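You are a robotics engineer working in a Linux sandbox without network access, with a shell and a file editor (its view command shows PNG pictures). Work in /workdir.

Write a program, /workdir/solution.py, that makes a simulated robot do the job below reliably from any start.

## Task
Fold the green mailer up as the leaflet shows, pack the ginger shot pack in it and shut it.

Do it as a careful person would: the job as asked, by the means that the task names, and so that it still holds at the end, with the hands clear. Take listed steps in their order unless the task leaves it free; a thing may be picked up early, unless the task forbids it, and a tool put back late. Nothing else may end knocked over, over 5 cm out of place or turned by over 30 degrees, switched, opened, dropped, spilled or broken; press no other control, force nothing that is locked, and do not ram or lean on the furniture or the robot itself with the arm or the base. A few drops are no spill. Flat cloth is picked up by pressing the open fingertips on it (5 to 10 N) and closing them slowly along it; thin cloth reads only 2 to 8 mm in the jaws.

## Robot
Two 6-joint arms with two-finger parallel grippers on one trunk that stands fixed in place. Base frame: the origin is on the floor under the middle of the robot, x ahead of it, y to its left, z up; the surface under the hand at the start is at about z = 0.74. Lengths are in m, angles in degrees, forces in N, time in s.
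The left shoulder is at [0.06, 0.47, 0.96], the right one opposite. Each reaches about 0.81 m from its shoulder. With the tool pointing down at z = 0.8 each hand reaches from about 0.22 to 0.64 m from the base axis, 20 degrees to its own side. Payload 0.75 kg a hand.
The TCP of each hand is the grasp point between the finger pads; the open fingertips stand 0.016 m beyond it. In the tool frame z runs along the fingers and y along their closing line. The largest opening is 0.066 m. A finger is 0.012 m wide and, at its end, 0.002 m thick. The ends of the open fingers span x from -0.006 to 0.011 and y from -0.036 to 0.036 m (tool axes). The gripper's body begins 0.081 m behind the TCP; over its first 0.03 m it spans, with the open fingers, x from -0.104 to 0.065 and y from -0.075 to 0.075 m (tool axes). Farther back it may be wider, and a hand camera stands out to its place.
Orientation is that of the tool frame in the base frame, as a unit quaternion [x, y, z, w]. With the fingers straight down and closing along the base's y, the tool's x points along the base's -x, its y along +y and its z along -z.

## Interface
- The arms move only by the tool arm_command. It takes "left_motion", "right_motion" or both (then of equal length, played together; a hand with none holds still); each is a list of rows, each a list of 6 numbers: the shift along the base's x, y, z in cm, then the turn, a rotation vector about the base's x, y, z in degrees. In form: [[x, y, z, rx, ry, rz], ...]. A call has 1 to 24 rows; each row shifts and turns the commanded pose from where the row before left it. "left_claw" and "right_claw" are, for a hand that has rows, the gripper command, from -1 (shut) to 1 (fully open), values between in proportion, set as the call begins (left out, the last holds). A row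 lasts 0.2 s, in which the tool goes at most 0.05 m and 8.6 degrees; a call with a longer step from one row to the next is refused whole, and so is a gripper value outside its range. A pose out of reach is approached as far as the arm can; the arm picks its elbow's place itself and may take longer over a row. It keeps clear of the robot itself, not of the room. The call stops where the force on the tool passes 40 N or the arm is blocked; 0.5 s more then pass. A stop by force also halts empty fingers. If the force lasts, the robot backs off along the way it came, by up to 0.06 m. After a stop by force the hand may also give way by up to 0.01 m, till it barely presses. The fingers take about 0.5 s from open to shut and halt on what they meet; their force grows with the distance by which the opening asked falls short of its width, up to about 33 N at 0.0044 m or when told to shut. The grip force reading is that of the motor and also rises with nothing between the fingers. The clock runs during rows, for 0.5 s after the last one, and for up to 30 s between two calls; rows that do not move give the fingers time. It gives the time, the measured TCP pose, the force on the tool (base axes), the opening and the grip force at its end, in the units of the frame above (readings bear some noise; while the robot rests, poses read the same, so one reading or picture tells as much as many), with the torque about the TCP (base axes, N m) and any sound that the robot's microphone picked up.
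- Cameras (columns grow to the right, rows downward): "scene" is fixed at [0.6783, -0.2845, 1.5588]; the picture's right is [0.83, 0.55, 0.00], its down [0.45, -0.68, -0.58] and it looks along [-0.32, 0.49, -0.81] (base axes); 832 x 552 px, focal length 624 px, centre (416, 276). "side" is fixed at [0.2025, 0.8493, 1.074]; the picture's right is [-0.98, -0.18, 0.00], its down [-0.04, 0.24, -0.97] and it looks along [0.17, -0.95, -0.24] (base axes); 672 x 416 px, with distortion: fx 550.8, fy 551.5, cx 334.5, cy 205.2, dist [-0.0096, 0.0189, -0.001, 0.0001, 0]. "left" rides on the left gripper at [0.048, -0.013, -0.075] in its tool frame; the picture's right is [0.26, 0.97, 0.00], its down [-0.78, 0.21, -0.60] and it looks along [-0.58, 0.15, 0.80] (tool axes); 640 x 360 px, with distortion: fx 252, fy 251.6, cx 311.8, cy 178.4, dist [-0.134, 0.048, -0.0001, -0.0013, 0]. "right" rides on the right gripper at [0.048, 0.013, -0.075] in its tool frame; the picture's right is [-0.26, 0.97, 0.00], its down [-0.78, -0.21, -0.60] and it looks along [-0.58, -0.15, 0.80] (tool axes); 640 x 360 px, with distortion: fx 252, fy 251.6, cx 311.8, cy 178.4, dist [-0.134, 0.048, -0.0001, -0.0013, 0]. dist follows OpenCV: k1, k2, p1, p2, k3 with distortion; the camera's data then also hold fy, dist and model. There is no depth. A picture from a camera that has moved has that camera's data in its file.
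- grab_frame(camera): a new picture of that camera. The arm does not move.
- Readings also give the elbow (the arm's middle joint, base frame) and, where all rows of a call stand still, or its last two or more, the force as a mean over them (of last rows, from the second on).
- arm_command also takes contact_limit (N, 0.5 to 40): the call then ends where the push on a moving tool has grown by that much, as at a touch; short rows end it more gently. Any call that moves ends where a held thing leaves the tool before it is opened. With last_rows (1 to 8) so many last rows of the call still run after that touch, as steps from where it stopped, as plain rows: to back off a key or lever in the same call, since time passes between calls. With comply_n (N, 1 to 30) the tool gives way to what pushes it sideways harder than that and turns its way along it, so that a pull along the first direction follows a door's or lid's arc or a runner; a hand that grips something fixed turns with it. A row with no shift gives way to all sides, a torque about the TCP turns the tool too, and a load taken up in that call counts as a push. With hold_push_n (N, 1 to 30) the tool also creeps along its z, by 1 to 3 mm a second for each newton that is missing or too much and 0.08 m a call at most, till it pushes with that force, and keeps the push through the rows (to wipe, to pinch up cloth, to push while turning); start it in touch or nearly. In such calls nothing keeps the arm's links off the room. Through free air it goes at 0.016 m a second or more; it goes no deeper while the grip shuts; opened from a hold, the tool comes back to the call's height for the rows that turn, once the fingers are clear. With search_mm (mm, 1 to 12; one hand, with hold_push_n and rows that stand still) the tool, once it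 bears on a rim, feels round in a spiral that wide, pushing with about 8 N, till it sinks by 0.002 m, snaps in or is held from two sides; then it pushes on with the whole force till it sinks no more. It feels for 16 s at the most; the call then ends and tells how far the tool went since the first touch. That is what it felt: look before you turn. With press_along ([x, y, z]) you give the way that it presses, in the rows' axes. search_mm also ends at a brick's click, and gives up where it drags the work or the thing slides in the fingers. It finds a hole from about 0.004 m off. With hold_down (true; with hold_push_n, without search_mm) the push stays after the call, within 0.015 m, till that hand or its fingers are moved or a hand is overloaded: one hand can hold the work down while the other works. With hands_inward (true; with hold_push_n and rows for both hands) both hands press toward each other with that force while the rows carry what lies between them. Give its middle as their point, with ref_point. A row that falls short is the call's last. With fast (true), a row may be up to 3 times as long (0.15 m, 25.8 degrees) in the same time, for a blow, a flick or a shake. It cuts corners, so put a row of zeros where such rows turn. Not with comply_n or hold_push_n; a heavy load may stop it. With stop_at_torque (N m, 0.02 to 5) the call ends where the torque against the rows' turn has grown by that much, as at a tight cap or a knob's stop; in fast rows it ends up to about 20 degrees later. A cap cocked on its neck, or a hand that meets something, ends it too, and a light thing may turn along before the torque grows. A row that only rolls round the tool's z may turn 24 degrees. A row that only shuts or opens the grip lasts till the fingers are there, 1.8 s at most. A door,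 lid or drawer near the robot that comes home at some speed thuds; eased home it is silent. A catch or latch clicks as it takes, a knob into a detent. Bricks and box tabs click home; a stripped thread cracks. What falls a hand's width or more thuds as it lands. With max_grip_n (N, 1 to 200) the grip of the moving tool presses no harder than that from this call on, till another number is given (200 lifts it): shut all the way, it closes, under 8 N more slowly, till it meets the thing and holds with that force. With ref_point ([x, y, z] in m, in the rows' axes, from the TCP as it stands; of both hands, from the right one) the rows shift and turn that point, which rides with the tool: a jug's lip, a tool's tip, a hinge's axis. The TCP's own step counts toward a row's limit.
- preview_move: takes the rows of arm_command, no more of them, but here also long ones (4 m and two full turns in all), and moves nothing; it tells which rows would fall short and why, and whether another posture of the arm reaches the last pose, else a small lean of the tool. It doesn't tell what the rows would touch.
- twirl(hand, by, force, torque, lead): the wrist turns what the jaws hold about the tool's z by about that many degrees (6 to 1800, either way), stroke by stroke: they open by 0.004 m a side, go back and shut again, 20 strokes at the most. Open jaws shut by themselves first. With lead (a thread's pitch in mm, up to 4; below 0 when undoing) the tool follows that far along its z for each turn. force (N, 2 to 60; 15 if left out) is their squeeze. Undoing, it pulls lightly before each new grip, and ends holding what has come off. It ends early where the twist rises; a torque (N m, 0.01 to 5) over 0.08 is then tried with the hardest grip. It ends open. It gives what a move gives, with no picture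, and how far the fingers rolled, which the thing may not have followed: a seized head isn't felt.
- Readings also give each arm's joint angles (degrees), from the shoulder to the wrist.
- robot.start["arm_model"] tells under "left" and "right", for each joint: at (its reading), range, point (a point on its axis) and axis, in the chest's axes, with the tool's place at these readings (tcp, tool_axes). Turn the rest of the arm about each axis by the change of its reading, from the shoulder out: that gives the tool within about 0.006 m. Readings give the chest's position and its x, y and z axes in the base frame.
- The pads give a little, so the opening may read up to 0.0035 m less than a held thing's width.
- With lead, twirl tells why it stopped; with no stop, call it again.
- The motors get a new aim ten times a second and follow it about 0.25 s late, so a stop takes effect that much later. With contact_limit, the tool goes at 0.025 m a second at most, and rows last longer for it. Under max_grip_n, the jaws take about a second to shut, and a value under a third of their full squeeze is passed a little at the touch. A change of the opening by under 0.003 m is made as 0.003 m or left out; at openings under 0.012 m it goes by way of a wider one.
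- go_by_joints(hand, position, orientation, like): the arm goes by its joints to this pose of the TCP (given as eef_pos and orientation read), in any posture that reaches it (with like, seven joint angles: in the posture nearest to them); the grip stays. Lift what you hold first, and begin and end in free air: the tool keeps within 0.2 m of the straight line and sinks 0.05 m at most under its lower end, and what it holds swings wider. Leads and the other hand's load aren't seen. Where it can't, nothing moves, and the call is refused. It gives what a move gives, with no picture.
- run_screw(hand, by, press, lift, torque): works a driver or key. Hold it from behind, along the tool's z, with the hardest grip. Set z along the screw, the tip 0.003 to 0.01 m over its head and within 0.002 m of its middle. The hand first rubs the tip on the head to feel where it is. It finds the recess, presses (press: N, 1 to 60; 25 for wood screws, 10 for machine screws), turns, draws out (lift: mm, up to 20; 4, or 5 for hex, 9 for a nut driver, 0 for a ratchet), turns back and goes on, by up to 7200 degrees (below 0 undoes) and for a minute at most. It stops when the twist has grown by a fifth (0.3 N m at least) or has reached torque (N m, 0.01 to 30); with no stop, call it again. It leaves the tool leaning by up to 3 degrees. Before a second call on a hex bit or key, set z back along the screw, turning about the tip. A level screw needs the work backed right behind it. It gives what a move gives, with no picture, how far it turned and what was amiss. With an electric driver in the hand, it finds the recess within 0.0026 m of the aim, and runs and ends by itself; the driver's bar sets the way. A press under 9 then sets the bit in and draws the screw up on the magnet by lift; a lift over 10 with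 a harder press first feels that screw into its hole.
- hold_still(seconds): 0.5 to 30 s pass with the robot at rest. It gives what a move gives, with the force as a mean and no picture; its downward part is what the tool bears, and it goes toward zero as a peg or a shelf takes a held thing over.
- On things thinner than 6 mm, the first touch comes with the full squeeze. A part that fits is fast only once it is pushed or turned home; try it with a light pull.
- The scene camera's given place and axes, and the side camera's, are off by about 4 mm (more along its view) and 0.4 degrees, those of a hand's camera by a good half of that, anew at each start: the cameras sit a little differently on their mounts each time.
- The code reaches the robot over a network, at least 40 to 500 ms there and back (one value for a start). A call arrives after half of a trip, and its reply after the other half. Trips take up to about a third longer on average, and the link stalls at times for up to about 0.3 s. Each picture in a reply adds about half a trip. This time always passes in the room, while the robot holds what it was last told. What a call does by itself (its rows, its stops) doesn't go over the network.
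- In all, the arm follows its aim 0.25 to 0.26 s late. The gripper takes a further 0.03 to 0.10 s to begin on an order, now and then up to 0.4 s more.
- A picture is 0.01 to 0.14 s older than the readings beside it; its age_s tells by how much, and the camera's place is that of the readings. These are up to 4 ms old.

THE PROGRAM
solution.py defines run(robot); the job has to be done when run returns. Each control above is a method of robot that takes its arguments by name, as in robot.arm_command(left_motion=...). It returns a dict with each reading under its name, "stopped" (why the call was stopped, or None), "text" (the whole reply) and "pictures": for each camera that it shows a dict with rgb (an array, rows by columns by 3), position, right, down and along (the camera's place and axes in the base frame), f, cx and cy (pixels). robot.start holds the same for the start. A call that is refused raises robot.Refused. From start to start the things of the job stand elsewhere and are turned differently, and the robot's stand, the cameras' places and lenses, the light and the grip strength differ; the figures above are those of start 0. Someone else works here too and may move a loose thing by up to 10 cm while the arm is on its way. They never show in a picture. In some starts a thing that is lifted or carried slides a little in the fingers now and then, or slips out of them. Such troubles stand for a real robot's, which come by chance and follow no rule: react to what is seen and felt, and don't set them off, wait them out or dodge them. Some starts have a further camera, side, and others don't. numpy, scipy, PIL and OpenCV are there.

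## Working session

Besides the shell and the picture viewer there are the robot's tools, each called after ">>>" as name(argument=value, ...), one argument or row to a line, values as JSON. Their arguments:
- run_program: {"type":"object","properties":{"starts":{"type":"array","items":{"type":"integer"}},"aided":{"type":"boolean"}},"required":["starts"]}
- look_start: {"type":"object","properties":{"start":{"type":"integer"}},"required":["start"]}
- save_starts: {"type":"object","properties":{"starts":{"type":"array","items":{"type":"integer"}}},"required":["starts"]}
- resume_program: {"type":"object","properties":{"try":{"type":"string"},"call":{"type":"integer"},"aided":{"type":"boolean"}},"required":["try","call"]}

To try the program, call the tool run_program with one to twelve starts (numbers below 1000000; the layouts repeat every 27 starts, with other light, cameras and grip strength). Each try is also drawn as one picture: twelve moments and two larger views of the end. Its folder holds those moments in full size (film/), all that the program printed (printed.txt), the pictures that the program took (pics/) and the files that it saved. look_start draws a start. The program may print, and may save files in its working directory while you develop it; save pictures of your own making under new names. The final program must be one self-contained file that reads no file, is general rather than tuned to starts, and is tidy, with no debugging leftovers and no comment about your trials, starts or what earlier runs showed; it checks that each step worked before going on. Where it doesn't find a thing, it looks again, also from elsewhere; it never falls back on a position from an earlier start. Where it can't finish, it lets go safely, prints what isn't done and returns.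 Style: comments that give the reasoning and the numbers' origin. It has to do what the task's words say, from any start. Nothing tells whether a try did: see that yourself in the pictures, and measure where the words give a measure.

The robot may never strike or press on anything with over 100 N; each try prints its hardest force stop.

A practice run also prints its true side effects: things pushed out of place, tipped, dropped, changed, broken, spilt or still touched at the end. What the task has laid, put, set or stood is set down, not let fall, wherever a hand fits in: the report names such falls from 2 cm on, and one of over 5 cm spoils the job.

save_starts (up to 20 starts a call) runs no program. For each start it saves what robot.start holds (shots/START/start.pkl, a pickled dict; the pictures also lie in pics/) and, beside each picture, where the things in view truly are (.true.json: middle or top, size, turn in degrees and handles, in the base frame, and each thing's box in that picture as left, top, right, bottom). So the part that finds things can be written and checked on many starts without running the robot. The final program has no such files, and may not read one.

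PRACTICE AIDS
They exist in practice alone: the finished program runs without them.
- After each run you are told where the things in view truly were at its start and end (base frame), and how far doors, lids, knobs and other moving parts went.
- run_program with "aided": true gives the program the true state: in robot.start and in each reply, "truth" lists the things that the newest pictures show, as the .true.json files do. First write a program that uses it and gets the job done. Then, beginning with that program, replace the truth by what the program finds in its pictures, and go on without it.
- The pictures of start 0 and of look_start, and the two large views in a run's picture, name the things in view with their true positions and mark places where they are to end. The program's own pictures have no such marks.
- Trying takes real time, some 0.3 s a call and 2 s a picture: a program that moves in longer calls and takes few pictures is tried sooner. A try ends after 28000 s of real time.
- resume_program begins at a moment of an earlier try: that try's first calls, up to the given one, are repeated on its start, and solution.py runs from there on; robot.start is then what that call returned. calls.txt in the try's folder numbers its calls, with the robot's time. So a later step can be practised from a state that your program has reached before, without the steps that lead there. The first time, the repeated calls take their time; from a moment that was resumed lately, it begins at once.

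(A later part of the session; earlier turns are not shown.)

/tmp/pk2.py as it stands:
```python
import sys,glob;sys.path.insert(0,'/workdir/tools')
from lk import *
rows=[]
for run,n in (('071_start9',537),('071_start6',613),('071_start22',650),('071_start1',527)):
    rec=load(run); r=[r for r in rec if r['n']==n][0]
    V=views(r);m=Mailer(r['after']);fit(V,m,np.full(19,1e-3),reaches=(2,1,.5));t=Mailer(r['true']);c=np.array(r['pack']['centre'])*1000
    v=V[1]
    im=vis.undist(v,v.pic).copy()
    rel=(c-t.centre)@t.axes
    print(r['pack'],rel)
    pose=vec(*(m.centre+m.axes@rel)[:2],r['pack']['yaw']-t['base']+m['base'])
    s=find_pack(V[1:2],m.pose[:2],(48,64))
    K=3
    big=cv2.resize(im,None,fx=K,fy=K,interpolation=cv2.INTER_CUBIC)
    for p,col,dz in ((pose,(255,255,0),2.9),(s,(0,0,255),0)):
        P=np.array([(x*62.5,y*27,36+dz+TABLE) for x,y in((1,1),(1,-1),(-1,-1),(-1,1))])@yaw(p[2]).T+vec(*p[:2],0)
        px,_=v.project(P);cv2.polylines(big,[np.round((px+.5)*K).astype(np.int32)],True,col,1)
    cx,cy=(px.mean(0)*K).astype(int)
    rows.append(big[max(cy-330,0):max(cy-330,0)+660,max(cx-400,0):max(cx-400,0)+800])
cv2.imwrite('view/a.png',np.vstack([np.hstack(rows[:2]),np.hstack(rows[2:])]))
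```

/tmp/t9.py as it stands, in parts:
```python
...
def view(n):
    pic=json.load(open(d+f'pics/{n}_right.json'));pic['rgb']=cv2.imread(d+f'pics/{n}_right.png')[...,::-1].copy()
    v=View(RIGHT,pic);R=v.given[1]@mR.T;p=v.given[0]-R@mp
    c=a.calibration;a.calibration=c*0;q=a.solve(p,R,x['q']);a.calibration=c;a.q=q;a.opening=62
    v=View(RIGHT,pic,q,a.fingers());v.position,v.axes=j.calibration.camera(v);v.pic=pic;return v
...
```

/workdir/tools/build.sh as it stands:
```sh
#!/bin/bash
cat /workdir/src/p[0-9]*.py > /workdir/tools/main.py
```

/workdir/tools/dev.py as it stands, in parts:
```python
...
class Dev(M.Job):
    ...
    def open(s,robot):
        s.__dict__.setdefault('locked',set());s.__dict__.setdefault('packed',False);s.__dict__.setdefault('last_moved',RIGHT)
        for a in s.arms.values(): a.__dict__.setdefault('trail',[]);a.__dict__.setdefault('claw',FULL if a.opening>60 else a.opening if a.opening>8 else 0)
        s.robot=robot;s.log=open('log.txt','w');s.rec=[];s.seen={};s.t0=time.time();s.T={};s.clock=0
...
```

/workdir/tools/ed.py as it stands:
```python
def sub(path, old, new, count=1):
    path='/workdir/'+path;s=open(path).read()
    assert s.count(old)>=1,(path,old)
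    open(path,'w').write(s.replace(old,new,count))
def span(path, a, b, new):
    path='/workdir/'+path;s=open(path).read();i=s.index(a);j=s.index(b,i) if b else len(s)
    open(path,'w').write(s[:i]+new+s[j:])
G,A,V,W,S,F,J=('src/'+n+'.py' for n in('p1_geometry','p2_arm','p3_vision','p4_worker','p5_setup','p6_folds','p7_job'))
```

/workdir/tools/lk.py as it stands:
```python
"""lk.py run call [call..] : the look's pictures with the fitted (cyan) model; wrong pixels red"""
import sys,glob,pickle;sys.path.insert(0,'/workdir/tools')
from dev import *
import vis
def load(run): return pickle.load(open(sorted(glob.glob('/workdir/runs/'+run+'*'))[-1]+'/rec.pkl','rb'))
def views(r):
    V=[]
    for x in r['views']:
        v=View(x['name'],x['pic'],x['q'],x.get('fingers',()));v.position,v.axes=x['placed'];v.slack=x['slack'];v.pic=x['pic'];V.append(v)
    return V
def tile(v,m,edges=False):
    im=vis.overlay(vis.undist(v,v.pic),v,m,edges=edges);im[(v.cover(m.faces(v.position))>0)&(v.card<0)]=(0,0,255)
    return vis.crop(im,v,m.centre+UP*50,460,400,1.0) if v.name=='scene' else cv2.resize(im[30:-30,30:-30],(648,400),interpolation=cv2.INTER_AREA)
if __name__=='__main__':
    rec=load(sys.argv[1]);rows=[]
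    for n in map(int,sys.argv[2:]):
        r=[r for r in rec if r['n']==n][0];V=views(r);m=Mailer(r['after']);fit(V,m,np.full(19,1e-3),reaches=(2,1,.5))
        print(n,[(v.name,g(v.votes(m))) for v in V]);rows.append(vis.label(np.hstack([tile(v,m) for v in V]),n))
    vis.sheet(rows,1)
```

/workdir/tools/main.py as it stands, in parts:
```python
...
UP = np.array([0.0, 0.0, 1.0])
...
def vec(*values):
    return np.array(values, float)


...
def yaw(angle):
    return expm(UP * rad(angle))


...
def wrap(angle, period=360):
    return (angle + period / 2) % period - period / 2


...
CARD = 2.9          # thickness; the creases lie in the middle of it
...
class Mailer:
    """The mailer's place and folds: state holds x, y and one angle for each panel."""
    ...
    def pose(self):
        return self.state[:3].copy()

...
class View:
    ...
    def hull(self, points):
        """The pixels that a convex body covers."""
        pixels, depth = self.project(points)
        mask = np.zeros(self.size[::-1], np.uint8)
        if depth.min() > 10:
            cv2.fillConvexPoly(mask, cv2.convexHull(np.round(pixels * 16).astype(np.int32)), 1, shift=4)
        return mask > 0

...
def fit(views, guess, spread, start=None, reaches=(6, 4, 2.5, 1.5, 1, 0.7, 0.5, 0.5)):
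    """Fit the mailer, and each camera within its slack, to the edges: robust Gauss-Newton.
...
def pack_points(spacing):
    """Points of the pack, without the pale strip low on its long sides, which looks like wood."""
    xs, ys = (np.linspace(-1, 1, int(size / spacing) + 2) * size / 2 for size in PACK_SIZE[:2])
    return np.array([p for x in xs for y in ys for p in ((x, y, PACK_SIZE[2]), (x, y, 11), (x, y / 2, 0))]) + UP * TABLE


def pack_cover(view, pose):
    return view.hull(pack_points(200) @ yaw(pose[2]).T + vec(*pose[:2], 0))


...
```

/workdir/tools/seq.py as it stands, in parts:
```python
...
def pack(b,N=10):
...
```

View /workdir/view/a.png

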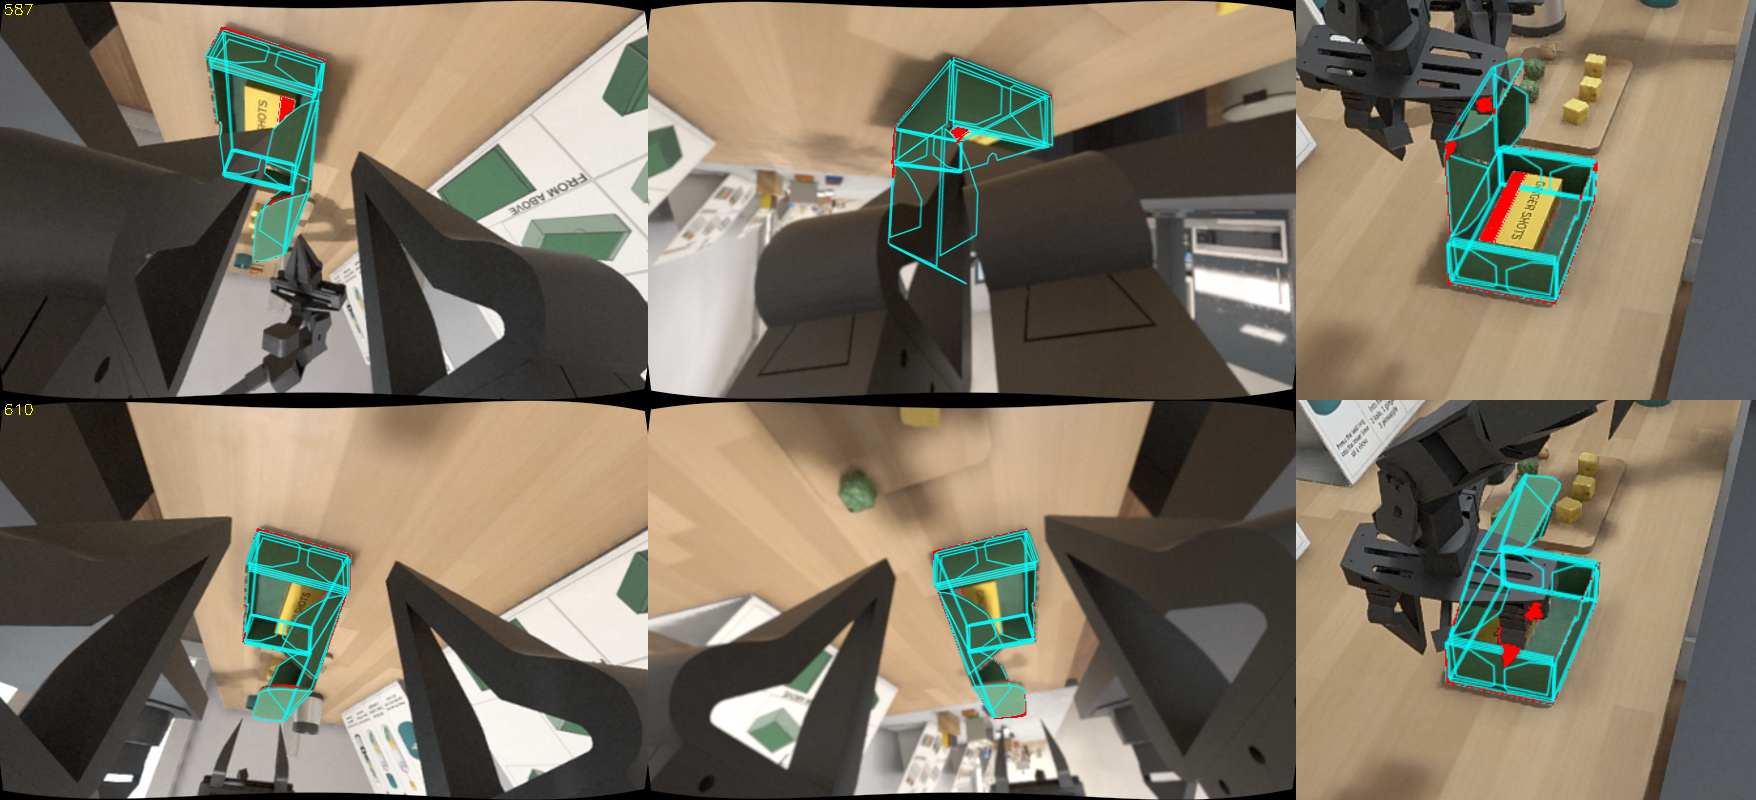

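```bash
cd /workdir; sed -i "s/('071_start1',527)/('071_start10',558)/" /tmp/pk2.py; python3 /tmp/pk2.py >/dev/null
```

```text
(no output)
```

View /workdir/view/a.png

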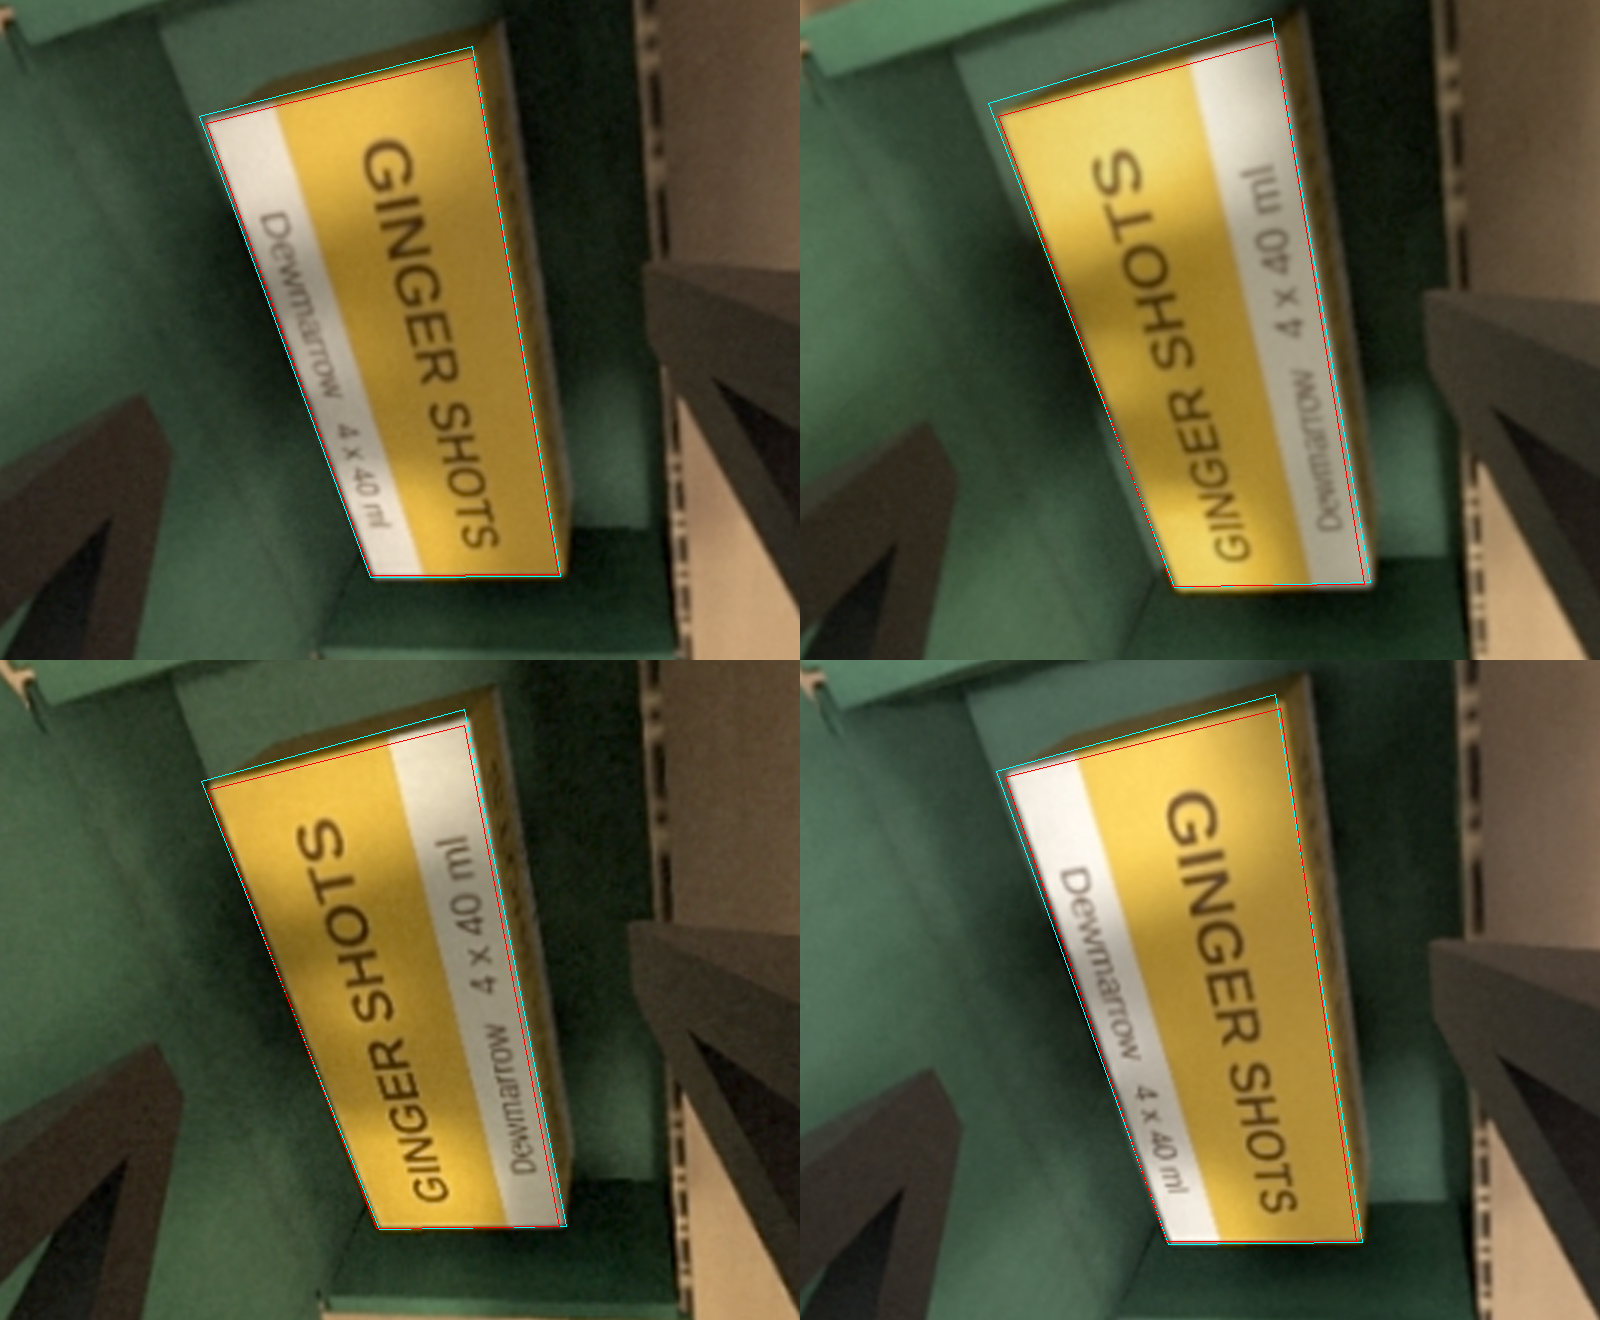

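```bash
cd /workdir; grep -n "pack_points\|pack_cover\|find_pack" src/*.py tools/*.py | grep -v "^tools/main.py" | cut -c1-170; sed -n 70,160p src/p5_setup.py; sed -n 215,236p src/p5_setup.py; sed -n 436,443p src/p6_folds.py
```

```text
src/p3_vision.py:210:def pack_points(spacing):
src/p3_vision.py:216:def pack_cover(view, pose):
src/p3_vision.py:217:    return view.hull(pack_points(200) @ yaw(pose[2]).T + vec(*pose[:2], 0))
src/p3_vision.py:220:def find_pack(views, middle, extent):
src/p3_vision.py:222:    points = pack_points(20)
src/p3_vision.py:230:        return sum(view.pack[pack_cover(view, pose)].sum() for view in views)
src/p3_vision.py:241:        mask = pack_cover(view, pose)
src/p5_setup.py:75:    def find_pack(self):
src/p5_setup.py:77:        self.pack = find_pack(self.views, (470, -100), (270, 380))
src/p5_setup.py:85:            self.pack = find_pack(self.views, (470, -100), (270, 380))
src/p5_setup.py:144:                seen = find_pack([self.picture(RIGHT)], pack[:2], (50, 50))
src/p5_setup.py:158:            self.find_pack()
src/p5_setup.py:191:            ours = view.cover(self.mailer.faces(view.position)) | pack_cover(view, self.pack)
src/p5_setup.py:200:        outline, work_area = pack_points(15)[::3, :2], self.work_area()
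src/p6_folds.py:472:            seen = find_pack(self.views[1:2], self.mailer.pose[:2], (48, 64))
src/p7_job.py:45:                self.find_pack()
tools/dev.py:94:    def find_pack(s): super().find_pack();s.p('PACK',g(s.pack),'err',s.packerr())
tools/dry.py:18:    def find_pack(s): pass
tools/dry.py:37:    M.find_pack=lambda v,m,e:j.pack if e[0]!=48 else j.mailer.pose+(0,0,90);j.picture=lambda n:None;return j
tools/vis.py:18:    cs=cv2.findContours(M.pack_cover(v,pose).astype(np.uint8),cv2.RETR_LIST,cv2.CHAIN_APPROX_NONE)[0];cv2.drawContours(im,cs,-1,col,1);return im
            calibration.samples = kept
            calibration.adopt(before)
            self.find_blank()
        raise Trouble("the cameras could not be calibrated")

    def find_pack(self):
        """Search the newest pictures; then turn the right hand's camera all round at its post, and higher up."""
        self.pack = find_pack(self.views, (470, -100), (270, 380))
        for height, x_heading in ((0, 150), (0, 215), (0, 280), (0, 20), (70, 120), (70, 190), (70, 260), (70, 40)):
            if self.pack is not None:
                return
            p, R, _ = self.post(RIGHT, self.at(RIGHT, NO_FORCE, tool(0, 10, x_heading), frame=Mailer()).R)
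            self.swing({RIGHT: Pose(p + UP * height, R, NO_FORCE)})
            self.views = [self.picture(RIGHT), self.picture("scene")]
            self.swing({RIGHT: self.post(RIGHT)})
            self.pack = find_pack(self.views, (470, -100), (270, 380))
        if self.pack is None:
            raise Trouble("the pack is not to be seen")

    def pack_pose(self, pack, R, height):
        """The right hand over the middle of the pack; R is in the pack's axes."""
        R = yaw(pack[2]) @ R
        return Pose(vec(*pack[:2], TABLE + height) - R @ TIP, R, NO_FORCE)

    def from_shoulder(self, pack):
        """The heading from the pack to the right shoulder, and the pack headed with its nearer end."""
        away = self.arms[RIGHT].points[0, :2] - pack[:2]
        toward = deg(np.arctan2(away[1], away[0]))
        return toward, vec(*pack[:2], toward + wrap(pack[2] - toward, 180))

    def pack_grasp(self, pack, mailer):
        """The most upright way to take the pack across its width: its place, and the hand's axes in it.

        The wrist leans towards the shoulder to reach farther, and the gripper has to clear this mailer.
        """
        toward, pack = self.from_shoulder(pack)
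        across = np.sign(toward - pack[2])
        for along, side in ((0, 0), (8, 0), (16, 0), (8, 4), (16, 4), (24, 0), (24, 5), (16, 9), (32, 5), (32, 10)):
            R = tool(along, side * across, 0)
            poses = [self.pack_pose(pack, R, z) for z in (23, 50, 90)]
            if self.reaches(RIGHT, poses[:2], spare=15) and self.clears(poses, mailer):
                return pack, R
        return None, None

    def pull_pack(self):
        """Draw the pack nearer under the fingertips, by its near end so that it swings into line."""
        toward, pack = self.from_shoulder(self.pack)
        spot = vec(*pack[:2], TABLE + PACK_SIZE[2]) + heading(pack[2]) * 30

        def at(R, nearer, z, push=0):
            lowest = leading(R, -UP, tip_corners())
            return Pose(spot + heading(toward) * nearer + UP * z - R @ lowest, R, (heading(toward) * 0.3 - UP) * push)

        leans = (yaw(toward) @ tool(lean, 0, 0) for lean in (16, 28, 40, 48))
        R = next((R for R in leans if self.reaches(RIGHT, [at(R, 0, 0), at(R, 0, 25)], spare=10)), None)
        if R is None:
            raise Trouble("the pack lies out of reach")
        self.enter(RIGHT, at(R, 50, 90), at(R, 0, 25), opening=0)
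        self.move(RIGHT, at(R, 0, 6), at(R, 0, 0, 6), step=4)
        self.move(RIGHT, at(R, 55, 0, 6), step=8)
        self.move(RIGHT, at(R, 55, 20), at(R, 65, 90))

    def take_pack(self):
        """Grip the pack, with a last look from right above it.

        Gives the hand's axes in the pack's, and how far beyond the fingertips its middle lies along it.
        """
        for _ in range(5):
            pack, R = self.pack_grasp(self.pack, self.mailer)
            if pack is None:
                self.pull_pack()
            else:
                nearer = pack + heading(pack[2]) * 35
                self.enter(RIGHT, self.pack_pose(nearer, R, 130), self.pack_pose(nearer, R, 90), opening=FULL)
                seen = find_pack([self.picture(RIGHT)], pack[:2], (50, 50))
                if seen is not None and norm(seen[:2] - pack[:2]) < 30 and abs(wrap(seen[2] - pack[2], 180)) < 15:
                    self.pack = pack = vec(*seen[:2], pack[2] + wrap(seen[2] - pack[2], 180))
                    self.move(RIGHT, self.pack_pose(pack, R, 50))
                    self.move(RIGHT, self.pack_pose(pack, R, 23), step=8)
                    # 10 N holds the pack without denting the carton.
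                    self.grip(RIGHT, 0, still=8, max_grip_n=10)
                    if abs(self.arms[RIGHT].opening - PACK_SIZE[1]) < 6:
                        p, axes = self.arms[RIGHT].true(self.arms[RIGHT].q)
                        return R, (vec(*pack[:2], 0) - p - axes @ TIP) @ heading(pack[2])
                    self.grip(RIGHT, FULL, max_grip_n=200)
                self.move(RIGHT, self.pack_pose(pack, R, 60), self.pack_pose(nearer, R, 130), step=25)
            self.leave(RIGHT)
            self.look()
            self.find_pack()
        raise Trouble("the pack could not be gripped")

            poses = [self.pack_pose(place, tool(0, 0, 0), z) for z in (23, 70)]
            if self.reaches(RIGHT, poses, spare=-5) and self.clears(poses, self.mailer) and self.clears(poses, box):
                return place
        raise Trouble("there is no room to put the pack aside")

    def park_pack(self, place):
        """Carry the pack aside 45 mm over the table: clear of low things, and no great height to fall from."""
        R, _ = self.take_pack()
        self.move(RIGHT, self.pack_pose(self.pack, R, 45), self.pack_pose(self.pack, R, 70), step=9, **HELD)
        self.move(RIGHT, self.pack_pose(place, R, 70), step=20, **HELD)
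        self.move(RIGHT, self.pack_pose(place, R, 33), step=10, **HELD)
        self.move(RIGHT, self.pack_pose(place, R, 23)._replace(force=-2 * UP), step=4, **HELD)
        self.release_pack(FULL)
        self.move(RIGHT, self.pack_pose(place, R, 50), self.pack_pose(place, R, 130), step=20)
        self.leave(RIGHT)
        self.look()

    def release_pack(self, opening):
        self.arms[RIGHT].trail = []
        self.grip(RIGHT, opening, max_grip_n=200)

    def drag_blank(self, goal, push=18):
                self.expect("back", 88, 2)
                break
        self.release_front(holder)

    def pack_in_box(self):
        return self.packed or len(self.locked) == 2 and norm(self.pack[:2] - self.mailer.pose[:2]) < 70

    def put_pack_in(self):
```

```bash
cd /workdir; sed -n 138,203p src/p2_arm.py; for r in 071_start9 071_start6 067_start19; do echo == $r; awk '/putting the pack in/{f=1} /folding the left wing/{f=0} f' runs/$r/log.txt | cut -c1-220 | head -40; done
```

```text
        q[5] = wrap(q[5], 2 * np.pi)
        return self.check(q)

    def read(self, reply):
        """Joint readings come in tenths of a degree, so the TCP's finer reading is merged in."""
        q = rad(np.array(reply[self.hand + "_joint angles"])[self.JOINTS])
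        p, R, J = self.jacobian(q)
        weight = np.repeat([10, 1000], 3)
        error = np.r_[np.array(reply[self.hand + "_eef_pos"]) * 1000 - p,
                      logm(from_quaternion(reply[self.hand + "_orientation"]) @ R.T)] * weight
        J = J * weight[:, None]
        self.q = q + np.linalg.solve(J.T @ J + np.eye(6) * 1500 ** 2, J.T @ error)
        self.opening = reply[self.hand + "_width"] * 1000

    def gravity(self, q):
        """The weight's torque on each joint in N m, from rough masses."""
        p, R, points, axes = self.chain(q)
        centres = np.array([points[0], *(points[1:5] + points[2:]) / 2, p + R @ vec(-10, 0, -110)])
        moment = (np.cumsum((self.MASSES[:, None] * centres)[::-1], 0)[::-1]
                  - np.cumsum(self.MASSES[::-1])[::-1, None] * points)
        return -0.0098 * (moment[:, 1] * axes[:, 0] - moment[:, 0] * axes[:, 1])

    def band(self, q, push=0):
        """How far each joint stays behind its command by friction."""
        return self.x[12:18] + self.GEAR_LOSS * np.abs(self.gravity(q) * 1000 / self.STIFFNESS - push)

    def restart(self):
        """Take the readings as the goal: at the start, and after the robot has stopped a call."""
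        self.goal, self.force, self.command = self.q.copy(), np.zeros(3), self.fk(self.q)
        self.sense = np.zeros(6)
        _, R, J = self.jacobian(self.q)
        J[3:] = R.T @ J[3:]
        self.x[:6] = -J @ (self.x[6:12] * self.gravity(self.q) + self.x[18:])
        self.P[:6] = self.P[:, :6] = 0
        self.P[:6, :6] = J @ np.diag(self.band(self.q) ** 2) @ J.T + np.diag(np.repeat([3, 0.01], 3) ** 2)

    def give(self, q, force):
        """The joints are springs, so a force is asked for by aiming this far beyond a posture."""
        return self.jacobian(q)[2][:3].T @ force / self.STIFFNESS

    def astray(self):
        """How far the hand is from its goal, or from where its push has taken it if that met nothing."""
        give = self.give(self.goal, self.force)
        return min(norm(self.true(self.q)[0] - self.true(self.goal + give * share)[0]) for share in (0, 0.5, 1, 1.5))

    def row(self, q, force):
        """The row that takes the arm on to q, where it is to push with this force."""
        self.sense = np.clip(self.sense + (q - self.goal) / rad(0.12), -1, 1)
        self.goal, self.force = q, force
        push = self.give(q, force)
        p, R = self.fk(q - self.x[6:12] * self.gravity(q) - self.x[18:] + self.sense * self.band(q, push) + push)
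        (p0, R0), self.command = self.command, (p - self.x[:3], R @ expm(-self.x[3:6]))
        return np.r_[(self.command[0] - p0) / 10, deg(logm(self.command[1] @ R0.T))]

    def learn(self, travel):
        """Update the filter with where a move through free air has ended."""
        _, R, J = self.jacobian(self.goal)
        J[3:] = R.T @ J[3:]
        H = np.hstack([np.linalg.inv(J), np.diag(self.gravity(self.goal)), -np.diag(self.sense), np.eye(6)])
        self.P[18:, 18:] += np.eye(6) * (rad(0.03) ** 2 + min(travel, 0.6) * rad(0.25) ** 2)
        noise = np.diag((rad(0.05) + self.band(self.goal) * (2.06 - 2 * np.abs(self.sense))) ** 2)
        gain = self.P @ H.T @ np.linalg.inv(H @ self.P @ H.T + noise)
        self.x = self.x + gain @ (self.q - self.goal)
        self.P = self.P - gain @ H @ self.P


== 071_start9
== 071_start6
== 067_start19
```

```bash
cd /workdir; cat tools/dev.py; cat tools/sol.sh tools/exps.sh tools/sl.sh
```

```text
"""development harness round main.py: logs, truth, dry runs, saved states"""
import sys,pickle,time,inspect,copy,traceback,os
sys.path.insert(0,'/workdir/tools')
import main as M
from main import *
np.set_printoptions(precision=1,suppress=True,linewidth=200)
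TN={'front':'front wall','back':'back wall','lid':'lid','tuck':'tuck flap'}
for w in SIDE: TN.update({w+' back ear':w+' back ear',w+' front ear':w+' front ear',w+' outer':w+' outer wall',w+' top':w+' wall top',w+' inner':w+' inner wall',w+' wing':w+' lid wing'})
SH=lambda k:k.replace('left ','L').replace('right ','R').replace('back ear','be').replace('front ear','fe')
g=lambda v:','.join(f'{x:.0f}' for x in v);f1=lambda v:','.join(f'{x:.1f}' for x in v)
def true_state(things,old):
    """best fit of the model to the truth's pivots and centres"""
    T={t['name']:t for t in things or []};m=Mailer(old.state)
    for k,v in TN.items():
        if 'green mailer '+v in T: m[k]=T['green mailer '+v]['now']
    t=T.get('green mailer')
    if t is None: return m,T
    m.state[:3]=t['centre'][0]*1000,t['centre'][1]*1000,wrap(t['yaw']+90)
    a=[(0,0)];b=[m.state[:2].copy()];R,tt=m.at((0,0,0)).frames()
    for k,v in TN.items():
        x=T.get('green mailer '+v)
        if x and 'pivot' in x:
            P=PANELS[k];pv=vec(*P.pivot,1.45)
            if 'ear' in k or 'wing' in k: continue
            i=INDEX[k];a.append((R[i]@pv+tt[i])[:2]);b.append(np.array(x['pivot'][:2])*1000)
    a=np.array(a,float);b=np.array(b)
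    if len(a)>3 and t.get('tilt',0)<2:
        a0=a-a.mean(0);b0=b-b.mean(0);th=deg(np.arctan2((a0[:,0]*b0[:,1]-a0[:,1]*b0[:,0]).sum(),(a0*b0).sum()));m.state[:3]=*(b.mean(0)-yaw(th)[:2,:2]@a.mean(0)),th
    return m,T
class Dev(M.Job):
    truth=None;snap=();n=0;verbose=1;stage='';off=np.zeros(3)
    def __init__(s,robot):
        super().__init__(robot);s.open(robot);s.true=Mailer()
    def open(s,robot):
        s.__dict__.setdefault('locked',set());s.__dict__.setdefault('packed',False);s.__dict__.setdefault('last_moved',RIGHT)
        for a in s.arms.values(): a.__dict__.setdefault('trail',[]);a.__dict__.setdefault('claw',FULL if a.opening>60 else a.opening if a.opening>8 else 0)
        s.robot=robot;s.log=open('log.txt','w');s.rec=[];s.seen={};s.t0=time.time();s.T={};s.clock=0
    def __getstate__(s): return {k:v for k,v in s.__dict__.items() if k not in('robot','log','rec','views')}
    def p(s,*a): print(*a,file=s.log,flush=True)
    def tag(s):
        st=[(x.function,x.lineno) for x in inspect.stack(0) if x.filename.endswith('main.py') and x.function not in('move','move_together','play','swing','grip','lean','<lambda>','to','look','call','sweep','hover')]
        return f'{st[0][0]}:{st[0][1]}' if st else ''
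    def call(s,name,**k):
        r=super().call(name,**k);s.n+=1;s.clock=r.get('clock',s.clock)
        if name!='grab_frame': s.last=r
        if r.get('truth'):
            s.true,T=true_state(r['truth'],s.true);s.T.update(T)
        if name=='grab_frame': s.pic=r['pictures'][k['camera']]
        if r.get('heard'): s.p('  HEARD',s.n,r['heard'])
        if r.get('stopped'): s.p('  STOP',s.n,s.tag(),r['stopped'])
        for key,v in r.items():
            if any(w in key for w in('reach','clear','short')): s.p('  NOTE',s.n,key,v)
        return r
    def play(s,paths,*a,**k):
        try: super().play(paths,*a,**k)
        finally: s.report(paths)
    def report(s,paths):
        for c in s.snap: cv2.imwrite(f'snap_{s.n:03d}_{c}.png',s.robot.grab_frame(camera=c)['pictures'][c]['rgb'][...,::-1])
        if s.verbose<1: return
        an={k:s.true[k] for k in TN};ch={k:v for k,v in an.items() if abs(v-s.seen.get(k,0))>2};s.seen.update(ch);out=[];big=False
        for h in paths:
            a=s.arms[h];e=(a.true(a.q)[0]-a.true(a.goal)[0])@s.mailer.axes*[1,SIDE[h],1];big|=norm(e)>5
            out.append(f'{h[0]}({g(s.where(h))}) e({g(e)}) w{a.opening:.0f}/{s.last[h+"_grasp_force"]:.0f}')
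        d=s.diff();big|=norm(d-s.seen.get('d',0))>2;s.seen['d']=d
        t=s.T.get('ginger shot pack');pk=[]
        if t:
            c=np.array(t['centre'])*1000;now=np.r_[c,t['yaw'],t['tilt']]
            if np.abs(now-s.seen.get('pack',now)).max()>1.5:
                big=True;p,R=s.arms[RIGHT].true(s.arms[RIGHT].q);c=c+vec(*s.off[:2],0);hand=(c-p-R@TIP)@R
                pk=[f"pack({g((c-s.true.centre-vec(*s.off[:2],0))@s.true.axes)},{wrap(t['yaw']-s.true['base']-90,180):.0f},t{t['tilt']:.0f})"+(f' inhand({g(hand)})' if norm(hand)<60 else '')]
            if pk or 'pack' not in s.seen: s.seen['pack']=now
        s.p(' ' if ch or big else '.',s.n,s.tag(),*out,'|',g(d),*[f'{SH(k)}={v:.0f}' for k,v in ch.items()],*pk)
    def diff(s): d=s.true.pose-s.mailer.pose+s.off;return np.r_[(vec(*d[:2],0)@s.mailer.axes)[:2],wrap(d[2])]
    def picture(s,name):
        v=super().picture(name);v.pic=s.pic;v.placed=(v.position,v.axes);v.fingers=s.arms[name].fingers() if name in SIDE else ();return v
    def look(s,*a,**k):
        before=(Mailer(s.mailer.state),s.spread.copy());t0=time.time()
        try: super().look(*a,**k)
        finally:
            s.rec.append(dict(n=s.n,tag=s.tag(),stage=s.stage,before=before[0].state,spread=before[1],k=k,after=s.mailer.state.copy(),true=s.true.state.copy(),off=s.off,pack=s.T.get('ginger shot pack'),
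                views=[dict(name=v.name,pic=v.pic,q=v.q,placed=v.placed,slack=v.slack,fingers=v.fingers) for v in s.views]))
            for v in s.views: del v.pic
            bad=[f'{SH(k)}={s.mailer[k]:.0f}/{s.true[k]:.0f}' for k in TN if (abs(s.mailer[k]-s.true[k])>2.5 and s.T) or before[1][INDEX[k]-1]>5]
            s.p('L',s.n,s.tag(),g(s.mailer.pose),'err',f1(s.diff()) if s.T else '',f'doubt {doubt(s.views,s.mailer):.3f}',*bad)
            pickle.dump(s,open(f'state_c{s.n}.pkl','wb'))
    def calibrate(s,leans):
        super().calibrate(leans);c=s.calibration
        s.off=c.blanks[-1]-s.true.pose if s.T else s.off
        s.p('CAL',len(c.samples),f'misfit {np.sqrt((c.misfits(c.values())**2).mean()):.2f} off',f1(s.off),*[f'\n   {h} {f1(deg(a.calibration[:6]))} m {f1(a.calibration[6:9])} b {f1(a.calibration[12:15])}' for h,a in s.arms.items()])
        for x in c.samples:
            for k in('card','wood','yellow','pack','edges','normals','pic'): x.view.__dict__.pop(k,None) if x.view not in s.views else 0
    def packerr(s):
        t=s.T.get('ginger shot pack');return f1(np.r_[s.pack[:2]-np.array(t['centre'][:2])*1000-s.off[:2],wrap(s.pack[2]-t['yaw'],180)]) if t else ''
    def find_pack(s): super().find_pack();s.p('PACK',g(s.pack),'err',s.packerr())
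    def take_pack(s): R,b=super().take_pack();s.p('TOOK',g(s.pack),'err',s.packerr(),f'w {s.arms[RIGHT].opening:.1f} lean {deg(np.arccos(-R[2,2])):.0f} beyond {b:.1f}');return R,b
    def parking_place(s,*a):
        r=super().parking_place(*a)
        if r is not None: s.p('PARK',r)
        return r
    def back_off(s): s.p('TROUBLE',s.n,repr(sys.exc_info()[1]));super().back_off()
    def mark(s,name):
        s.p(f'== {name} call {s.n} clock {s.clock:.0f} real {time.time()-s.t0:.0f}');pickle.dump(s,open(f'state_{name}.pkl','wb'))
    def finish(s): pickle.dump(s.rec,open('rec.pkl','wb'));s.p(f'== end call {s.n} clock {s.clock:.0f} real {time.time()-s.t0:.0f}')
def run_dev(robot,first=-1,last=99,state=None,extra=None):
    if state:
        j=pickle.load(open(state,'rb'));j.open(robot);j.views=[]
    else: j=Dev(robot)
    try:
        if state: j.look(shift=8)
        if first<0: j.get_ready()
        for i,st in enumerate(j.stages()):
            if first<=i<=last: j.stage=st[0];j.mark(i);j.attempt(st)
        j.mark('end')
        if extra: extra(j)
    except Exception: j.p(traceback.format_exc()[-700:])
    finally: j.finish()

def run_exp(robot,state,fn,fix=None):
    """resume from a pickled state, then run fn(job)"""
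    j=pickle.load(open(state,'rb'));j.open(robot);j.views=[]
    for k,v in vars(Dev).items(): pass
    if fix:
        r=[r for r in pickle.load(open(os.path.dirname(state)+'/rec.pkl','rb')) if r['n']==fix][0];j.mailer=Mailer(r['after']);j.n=fix
        for a in j.arms.values(): a.read(robot.start);a.restart()
    try: fn(j)
    except Exception: j.p(traceback.format_exc()[-700:])
    finally: j.finish()

def run_any(robot,states,fn):
    """pick the state that matches this resumed moment"""
    def dist(p):
        j=pickle.load(open(p,'rb'));d=0
        for a in j.arms.values(): q=a.q.copy();a.read(robot.start);d+=norm(q-a.q)
        return d
    run_exp(robot,min(states,key=dist),fn)
#!/bin/bash
# sol.sh first last [run]  : dev solution; with run, resumes from that run's state_<first>.pkl
/workdir/tools/build.sh
st="None"; [ -n "$3" ] && d=$(ls -d /workdir/runs/$3* | tail -1) && st="'$d/state_$1.pkl'" && echo $d $(grep "^== $1 " $d/log.txt)
cat > /workdir/solution.py <<F
import sys; sys.path.insert(0,'/workdir/tools')
from dev import *
def run(robot): run_dev(robot,$1,$2,$st)
F
#!/bin/bash
# exps.sh run:state run:state ... <<< "body using j"
/workdir/tools/build.sh
L=""; for x in "$@"; do d=$(ls -d /workdir/runs/${x%%:*} | tail -1); L="$L'$d/state_${x##*:}.pkl',"; done
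{ echo "import sys; sys.path.insert(0,'/workdir/tools')"; echo "from dev import *"; echo "def body(j):"; sed 's/^/    /'; echo "def run(robot): run_any(robot,[$L],body)"; } > /workdir/solution.py
#!/bin/bash
# sl.sh run fromstage [maxlines] : short log
d=$(ls -d /workdir/runs/$1* | tail -1)
sed -n "/^== ${2:-0} /,\$p" $d/log.txt | grep -v '^\.' | sed -E 's/ (Lbe|Lfe|Rbe|Rfe|Rtop|Rinner|Ltop|Linner)=[0-9]+\/[0-9]+//g' | cut -c1-150 | head -${3:-100}
```

```bash
cd /workdir; for r in 071_start9 071_start6 067_start19 071_start4 071_start8 067_start5; do echo == $r; sed -n '/^== 8 /,/^== 9 /p' runs/$r/log.txt | grep -v "^\. .*\(leave\|enter\|stand_by\)" | grep "put_pack\|set_down\|TOOK\|release" | cut -c1-170 | tail -n +4; done
```

```text
== 071_start9
  530 put_pack_in:1657 r(-7,-3,43) e(-2,-2,-1) w53/9 | 0,0,0 pack(-7,1,39,-0,t15) inhand(2,0,4)
  531 set_down:1643 r(-3,-5,31) e(0,-3,0) w53/10 | 0,-0,0 pack(-3,3,27,-0,t15) inhand(2,1,4)
  532 release_pack:1139 r(-2,-4,31) e(1,-3,0) w61/0 | -4,1,0 pack(2,2,21,-1,t0) inhand(1,2,10)
. 533 set_down:1645 r(-15,-2,92) e(1,-1,2) w61/0 | -5,0,1
. 534 put_pack_in:1662 r(-23,34,101) e(-3,-1,1) w66/0 | -5,0,1
L 537 put_pack_in:1663 352,2,2 err -1.1,0.7,0.1 doubt 0.015 Ltop=90/83 Linner=89/96 Rtop=90/94 Rinner=89/86
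  538 put_pack_in:1673 r(3,-5,31) e(2,-1,-0) w66/0 | -1,1,0
  539 put_pack_in:1674 r(4,-6,29) e(3,-1,-2) w56/8 | -1,1,-0 lid=-1
  540 put_pack_in:1676 r(-2,0,35) e(1,1,-3) w56/8 | -1,1,-0 pack(-3,-5,27,0,t0) inhand(3,4,7)
  541 set_down:1643 r(-2,1,30) e(1,2,-1) w56/8 | -2,1,-0 pack(-1,-5,22,1,t0) inhand(4,3,8)
  542 release_pack:1139 r(-2,1,30) e(1,2,-1) w61/0 | -4,2,1 pack(-1,-5,21,0,t0) inhand(2,5,8)
  543 set_down:1645 r(-15,-1,90) e(1,-0,0) w61/0 | -6,1,1 pack(-1,-5,21,-0,t0)
. 544 put_pack_in:1662 r(-20,34,100) e(0,-1,-0) w66/0 | -6,1,1
L 547 put_pack_in:1663 347,2,3 err -1.4,0.5,0.1 doubt 0.009 Ltop=90/83 Linner=89/96 Rtop=90/94 Rinner=89/86
  548 put_pack_in:1678 r(-16,151,99) e(-0,1,-1) w66/0 | -1,1,0
== 071_start6
  596 put_pack_in:1657 r(-5,-1,42) e(-0,-0,-2) w53/9 | 0,-1,0 pack(-4,2,37,1,t14) inhand(-0,-1,5)
  597 set_down:1643 r(-3,-4,32) e(0,-4,1) w53/9 | 1,-0,0 pack(-2,4,27,0,t15) inhand(1,-0,5)
  598 release_pack:1139 r(-2,-3,31) e(1,-3,0) w61/0 | -3,-0,0 pack(5,4,21,1,t0) inhand(-0,-1,11)
. 599 set_down:1645 r(-16,-1,90) e(1,-1,0) w61/0 | -3,-0,0
. 600 put_pack_in:1662 r(-21,35,100) e(-1,0,-0) w66/0 | -3,-1,0
L 603 put_pack_in:1663 351,-3,1 err 0.2,1.3,0.2 doubt 0.022 Rtop=90/94 Rinner=89/85
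  604 put_pack_in:1673 r(3,-7,32) e(2,-0,1) w66/0 | 0,1,0
  605 put_pack_in:1674 r(3,-8,30) e(2,-1,-1) w56/9 | -1,1,1 lid=-1 pack(5,4,21,0,t0) inhand(2,2,9)
  606 put_pack_in:1676 r(-3,1,34) e(1,1,-4) w56/9 | -1,2,1 pack(-1,-5,25,1,t0) inhand(2,2,9)
  607 set_down:1643 r(-3,1,30) e(0,2,-1) w56/8 | -1,1,1 pack(-1,-5,21,0,t0) inhand(2,2,9)
. 608 release_pack:1139 r(-1,1,30) e(2,2,-1) w61/0 | -2,1,0
. 609 set_down:1645 r(-16,-0,90) e(-0,0,0) w62/0 | -3,1,1
. 610 put_pack_in:1662 r(-20,34,99) e(-0,-1,-0) w66/0 | -3,1,1
L 613 put_pack_in:1663 348,-3,1 err -0.1,1.2,0.2 doubt 0.023 Rtop=90/94 Rinner=89/85
  614 put_pack_in:1678 r(-15,150,100) e(1,-0,-0) w66/0 | 0,1,0
== 067_start19
  503 put_pack_in:1640 r(-3,-6,42) e(2,-4,-2) w53/10 | 0,-1,0 pack(-2,4,41,-0,t16) inhand(3,-0,1)
  504 set_down:1626 r(-0,-7,30) e(2,-5,-1) w53/10 | 0,-1,0 pack(-0,5,28,-0,t16) inhand(2,0,2)
  505 release_pack:1136 r(1,-5,29) e(3,-4,-2) w61/0 | -2,-1,0 lid=-0 pack(3,4,21,-0,t0) inhand(3,2,8)
  506 set_down:1628 r(-14,-5,94) e(2,-3,4) w61/0 | -2,-1,0
. 507 put_pack_in:1645 r(-18,33,101) e(2,-2,1) w66/0 | -2,-1,0
L 510 put_pack_in:1646 354,5,1 err 0.0,-0.1,-0.0 doubt 0.014
  511 put_pack_in:1656 r(3,-6,31) e(2,-0,0) w66/0 | 0,-0,-0
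  512 put_pack_in:1657 r(4,-7,29) e(3,-1,-2) w56/10 | 0,1,0 pack(3,5,21,-0,t0) inhand(1,3,8)
  513 put_pack_in:1659 r(-3,2,32) e(1,3,-6) w56/10 | 0,1,0 pack(-3,-4,24,-1,t0) inhand(1,3,7)
  514 set_down:1626 r(-3,2,29) e(-0,3,-2) w56/10 | -2,0,-1 pack(-1,-3,21,0,t0) inhand(1,2,8)
  515 release_pack:1136 r(-2,1,28) e(1,2,-3) w61/0 | -4,1,-1
  516 set_down:1628 r(-17,-1,89) e(-1,0,-1) w61/0 | -5,0,-1 pack(-0,-3,21,0,t0)
. 517 put_pack_in:1645 r(-19,35,99) e(1,-0,-1) w66/0 | -5,0,-1
L 520 put_pack_in:1646 349,6,1 err -0.1,-0.5,0.0 doubt 0.010
  521 put_pack_in:1661 r(-17,150,99) e(-1,-0,-1) w66/0 | -0,-0,0
== 071_start4
  627 put_pack_in:1657 r(-6,3,41) e(-1,1,-3) w53/8 | 0,0,0 pack(-6,-3,41,0,t15) inhand(-0,-0,0)
  628 set_down:1643 r(-3,3,29) e(-0,1,-2) w53/10 | -1,0,0 pack(-1,-4,28,0,t15) inhand(0,-1,1)
  629 release_pack:1139 r(-1,1,31) e(2,-0,-0) w61/0 | -6,1,-1 lid=-1 pack(5,-3,21,-0,t0) inhand(1,3,9)
. 630 set_down:1645 r(-17,1,91) e(-1,-1,1) w61/0 | -6,1,-1
. 631 put_pack_in:1662 r(-20,36,100) e(0,1,-0) w66/0 | -6,1,-1
L 634 put_pack_in:1663 349,4,1 err -0.4,0.1,0.1 doubt 0.010
  635 put_pack_in:1678 r(-16,149,101) e(0,-1,1) w66/0 | -0,0,0
== 071_start8
  532 put_pack_in:1657 r(-6,1,40) e(-1,1,-4) w54/8 | -0,-0,-0 pack(-4,-3,36,-0,t15) inhand(3,-1,4)
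  533 set_down:1643 r(-4,-0,30) e(-1,-0,-0) w54/8 | -1,-0,0 pack(-2,-2,27,-1,t15) inhand(3,-0,4)
  534 release_pack:1139 r(-1,-1,30) e(2,-1,-1) w61/0 | -3,-0,-0 pack(4,-3,21,-0,t0) inhand(5,1,9)
. 535 set_down:1645 r(-16,-2,90) e(-0,-2,-0) w61/0 | -3,-1,0
. 536 put_pack_in:1662 r(-20,34,100) e(-0,-1,0) w66/0 | -3,-1,0
L 539 put_pack_in:1663 353,1,1 err -0.5,-0.2,-0.0 doubt 0.009 Rtop=90/94 Rinner=89/85
  540 put_pack_in:1678 r(-16,150,101) e(-0,-0,1) w66/0 | -1,-0,0
== 067_start5
  500 put_pack_in:1640 r(-4,1,42) e(1,1,-2) w53/8 | 1,1,0 pack(-2,-2,37,-1,t15) inhand(2,-1,5)
  501 set_down:1626 r(-2,2,33) e(1,1,2) w53/8 | 0,1,0 pack(0,-4,27,-1,t15) inhand(3,-0,6)
  502 release_pack:1136 r(1,0,32) e(4,-0,1) w61/0 | -2,1,-0 front=90 lid=-1 pack(6,-3,21,-0,t0) inhand(5,0,11)
  503 set_down:1628 r(-16,0,92) e(0,-0,2) w61/0 | -4,1,0 pack(5,-4,21,-1,t0)
. 504 put_pack_in:1645 r(-18,36,100) e(2,1,0) w66/0 | -4,1,0
L 507 put_pack_in:1646 352,5,2 err 0.8,1.4,0.1 doubt 0.010 Ltop=90/94 Linner=89/85
  508 put_pack_in:1661 r(-16,149,101) e(0,-1,1) w66/0 | 1,1,0
```

```bash
cd /workdir; python3 - <<'E'
import sys; sys.path.insert(0,'/workdir/tools')
from ed import *
sub(V,'''def pack_cover(view, pose):
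    return view.hull(pack_points(200) @ yaw(pose[2]).T + vec(*pose[:2], 0))


def find_pack(views, middle, extent):
    """The pack's (x, y, heading), or None: a coarse search, then its outline is moved to fit."""
    points = pack_points(20)
''','''def pack_cover(view, pose, floor=0):
    return view.hull(pack_points(200) @ yaw(pose[2]).T + vec(*pose[:2], floor))


def find_pack(views, middle, extent, floor=0):
    """The pack's (x, y, heading), or None: a coarse search, then its outline is moved to fit."""
    points = pack_points(20) + UP * floor
''')
sub(V,"view.pack[pack_cover(view, pose)].sum()","view.pack[pack_cover(view, pose, floor)].sum()")
sub(V,"        mask = pack_cover(view, pose)\n","        mask = pack_cover(view, pose, floor)\n")
E
tools/build.sh
cat > /tmp/pk3.py <<'E'
import sys,glob;sys.path.insert(0,'/workdir/tools')
from lk import *
E=[]
for d in sorted(glob.glob('/workdir/runs/067*')+glob.glob('/workdir/runs/071*')):
    run=d.split('/')[-1]
    rec=pickle.load(open(d+'/rec.pkl','rb'))
    rs=[r for r in rec if r['stage']=='putting the pack in' and r['tag'].startswith('put_pack') and r['pack'] and norm(np.array(r['pack']['centre'][:2])*1000-r['true'][:2])<50]
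    for r in rs:
        V=views(r);m=Mailer(r['after']);fit(V,m,np.full(19,1e-3),reaches=(2,1,.5));t=Mailer(r['true']);c=np.array(r['pack']['centre'])*1000
        s=find_pack(V[1:2],m.pose[:2],(48,64),CARD);est=(vec(*(s-m.pose)[:2],0)@m.axes)[:2];tr=((c-t.centre)@t.axes)[:2]
        print(run,r['n'],f1(tr),f1(est-tr),f"{wrap(s[2]-m['base']-90,180):.1f} {wrap(r['pack']['yaw']-t['base']-90,180):.1f}");E.append(est-tr)
print(np.mean(E,0),np.std(E,0))
E
python3 /tmp/pk3.py
```

```text
067_start13 647 3.6,-2.2 1.1,1.5 -0.4 -0.0
067_start19 510 3.0,4.1 -0.5,0.9 0.5 -0.3
067_start19 520 -0.2,-3.2 -0.5,1.4 0.9 0.3
067_start3 534 4.4,0.8 -0.1,-0.4 -0.1 -1.0
067_start5 507 5.1,-3.6 1.6,2.5 -0.3 -0.8
071_start1 527 3.4,-1.4 -1.2,1.8 -0.9 -1.4
071_start10 558 2.6,-1.1 0.0,1.5 -0.4 -0.0
071_start22 650 4.6,1.5 0.6,1.9 0.4 0.6
071_start25 512 5.4,-0.2 -0.8,1.5 0.1 0.0
071_start4 634 4.6,-3.0 -0.3,1.5 -0.1 -0.0
071_start6 603 5.4,4.2 0.4,2.0 0.2 0.5
071_start6 613 -1.0,-5.2 0.4,3.2 -0.6 0.1
071_start8 539 4.2,-2.9 -0.5,1.3 -0.6 -0.5
071_start9 537 2.3,2.8 -0.1,1.3 -0.6 -1.2
071_start9 547 -0.9,-5.2 -0.2,1.7 0.1 -0.4
[-0.   1.6] [0.7 0.7]
```

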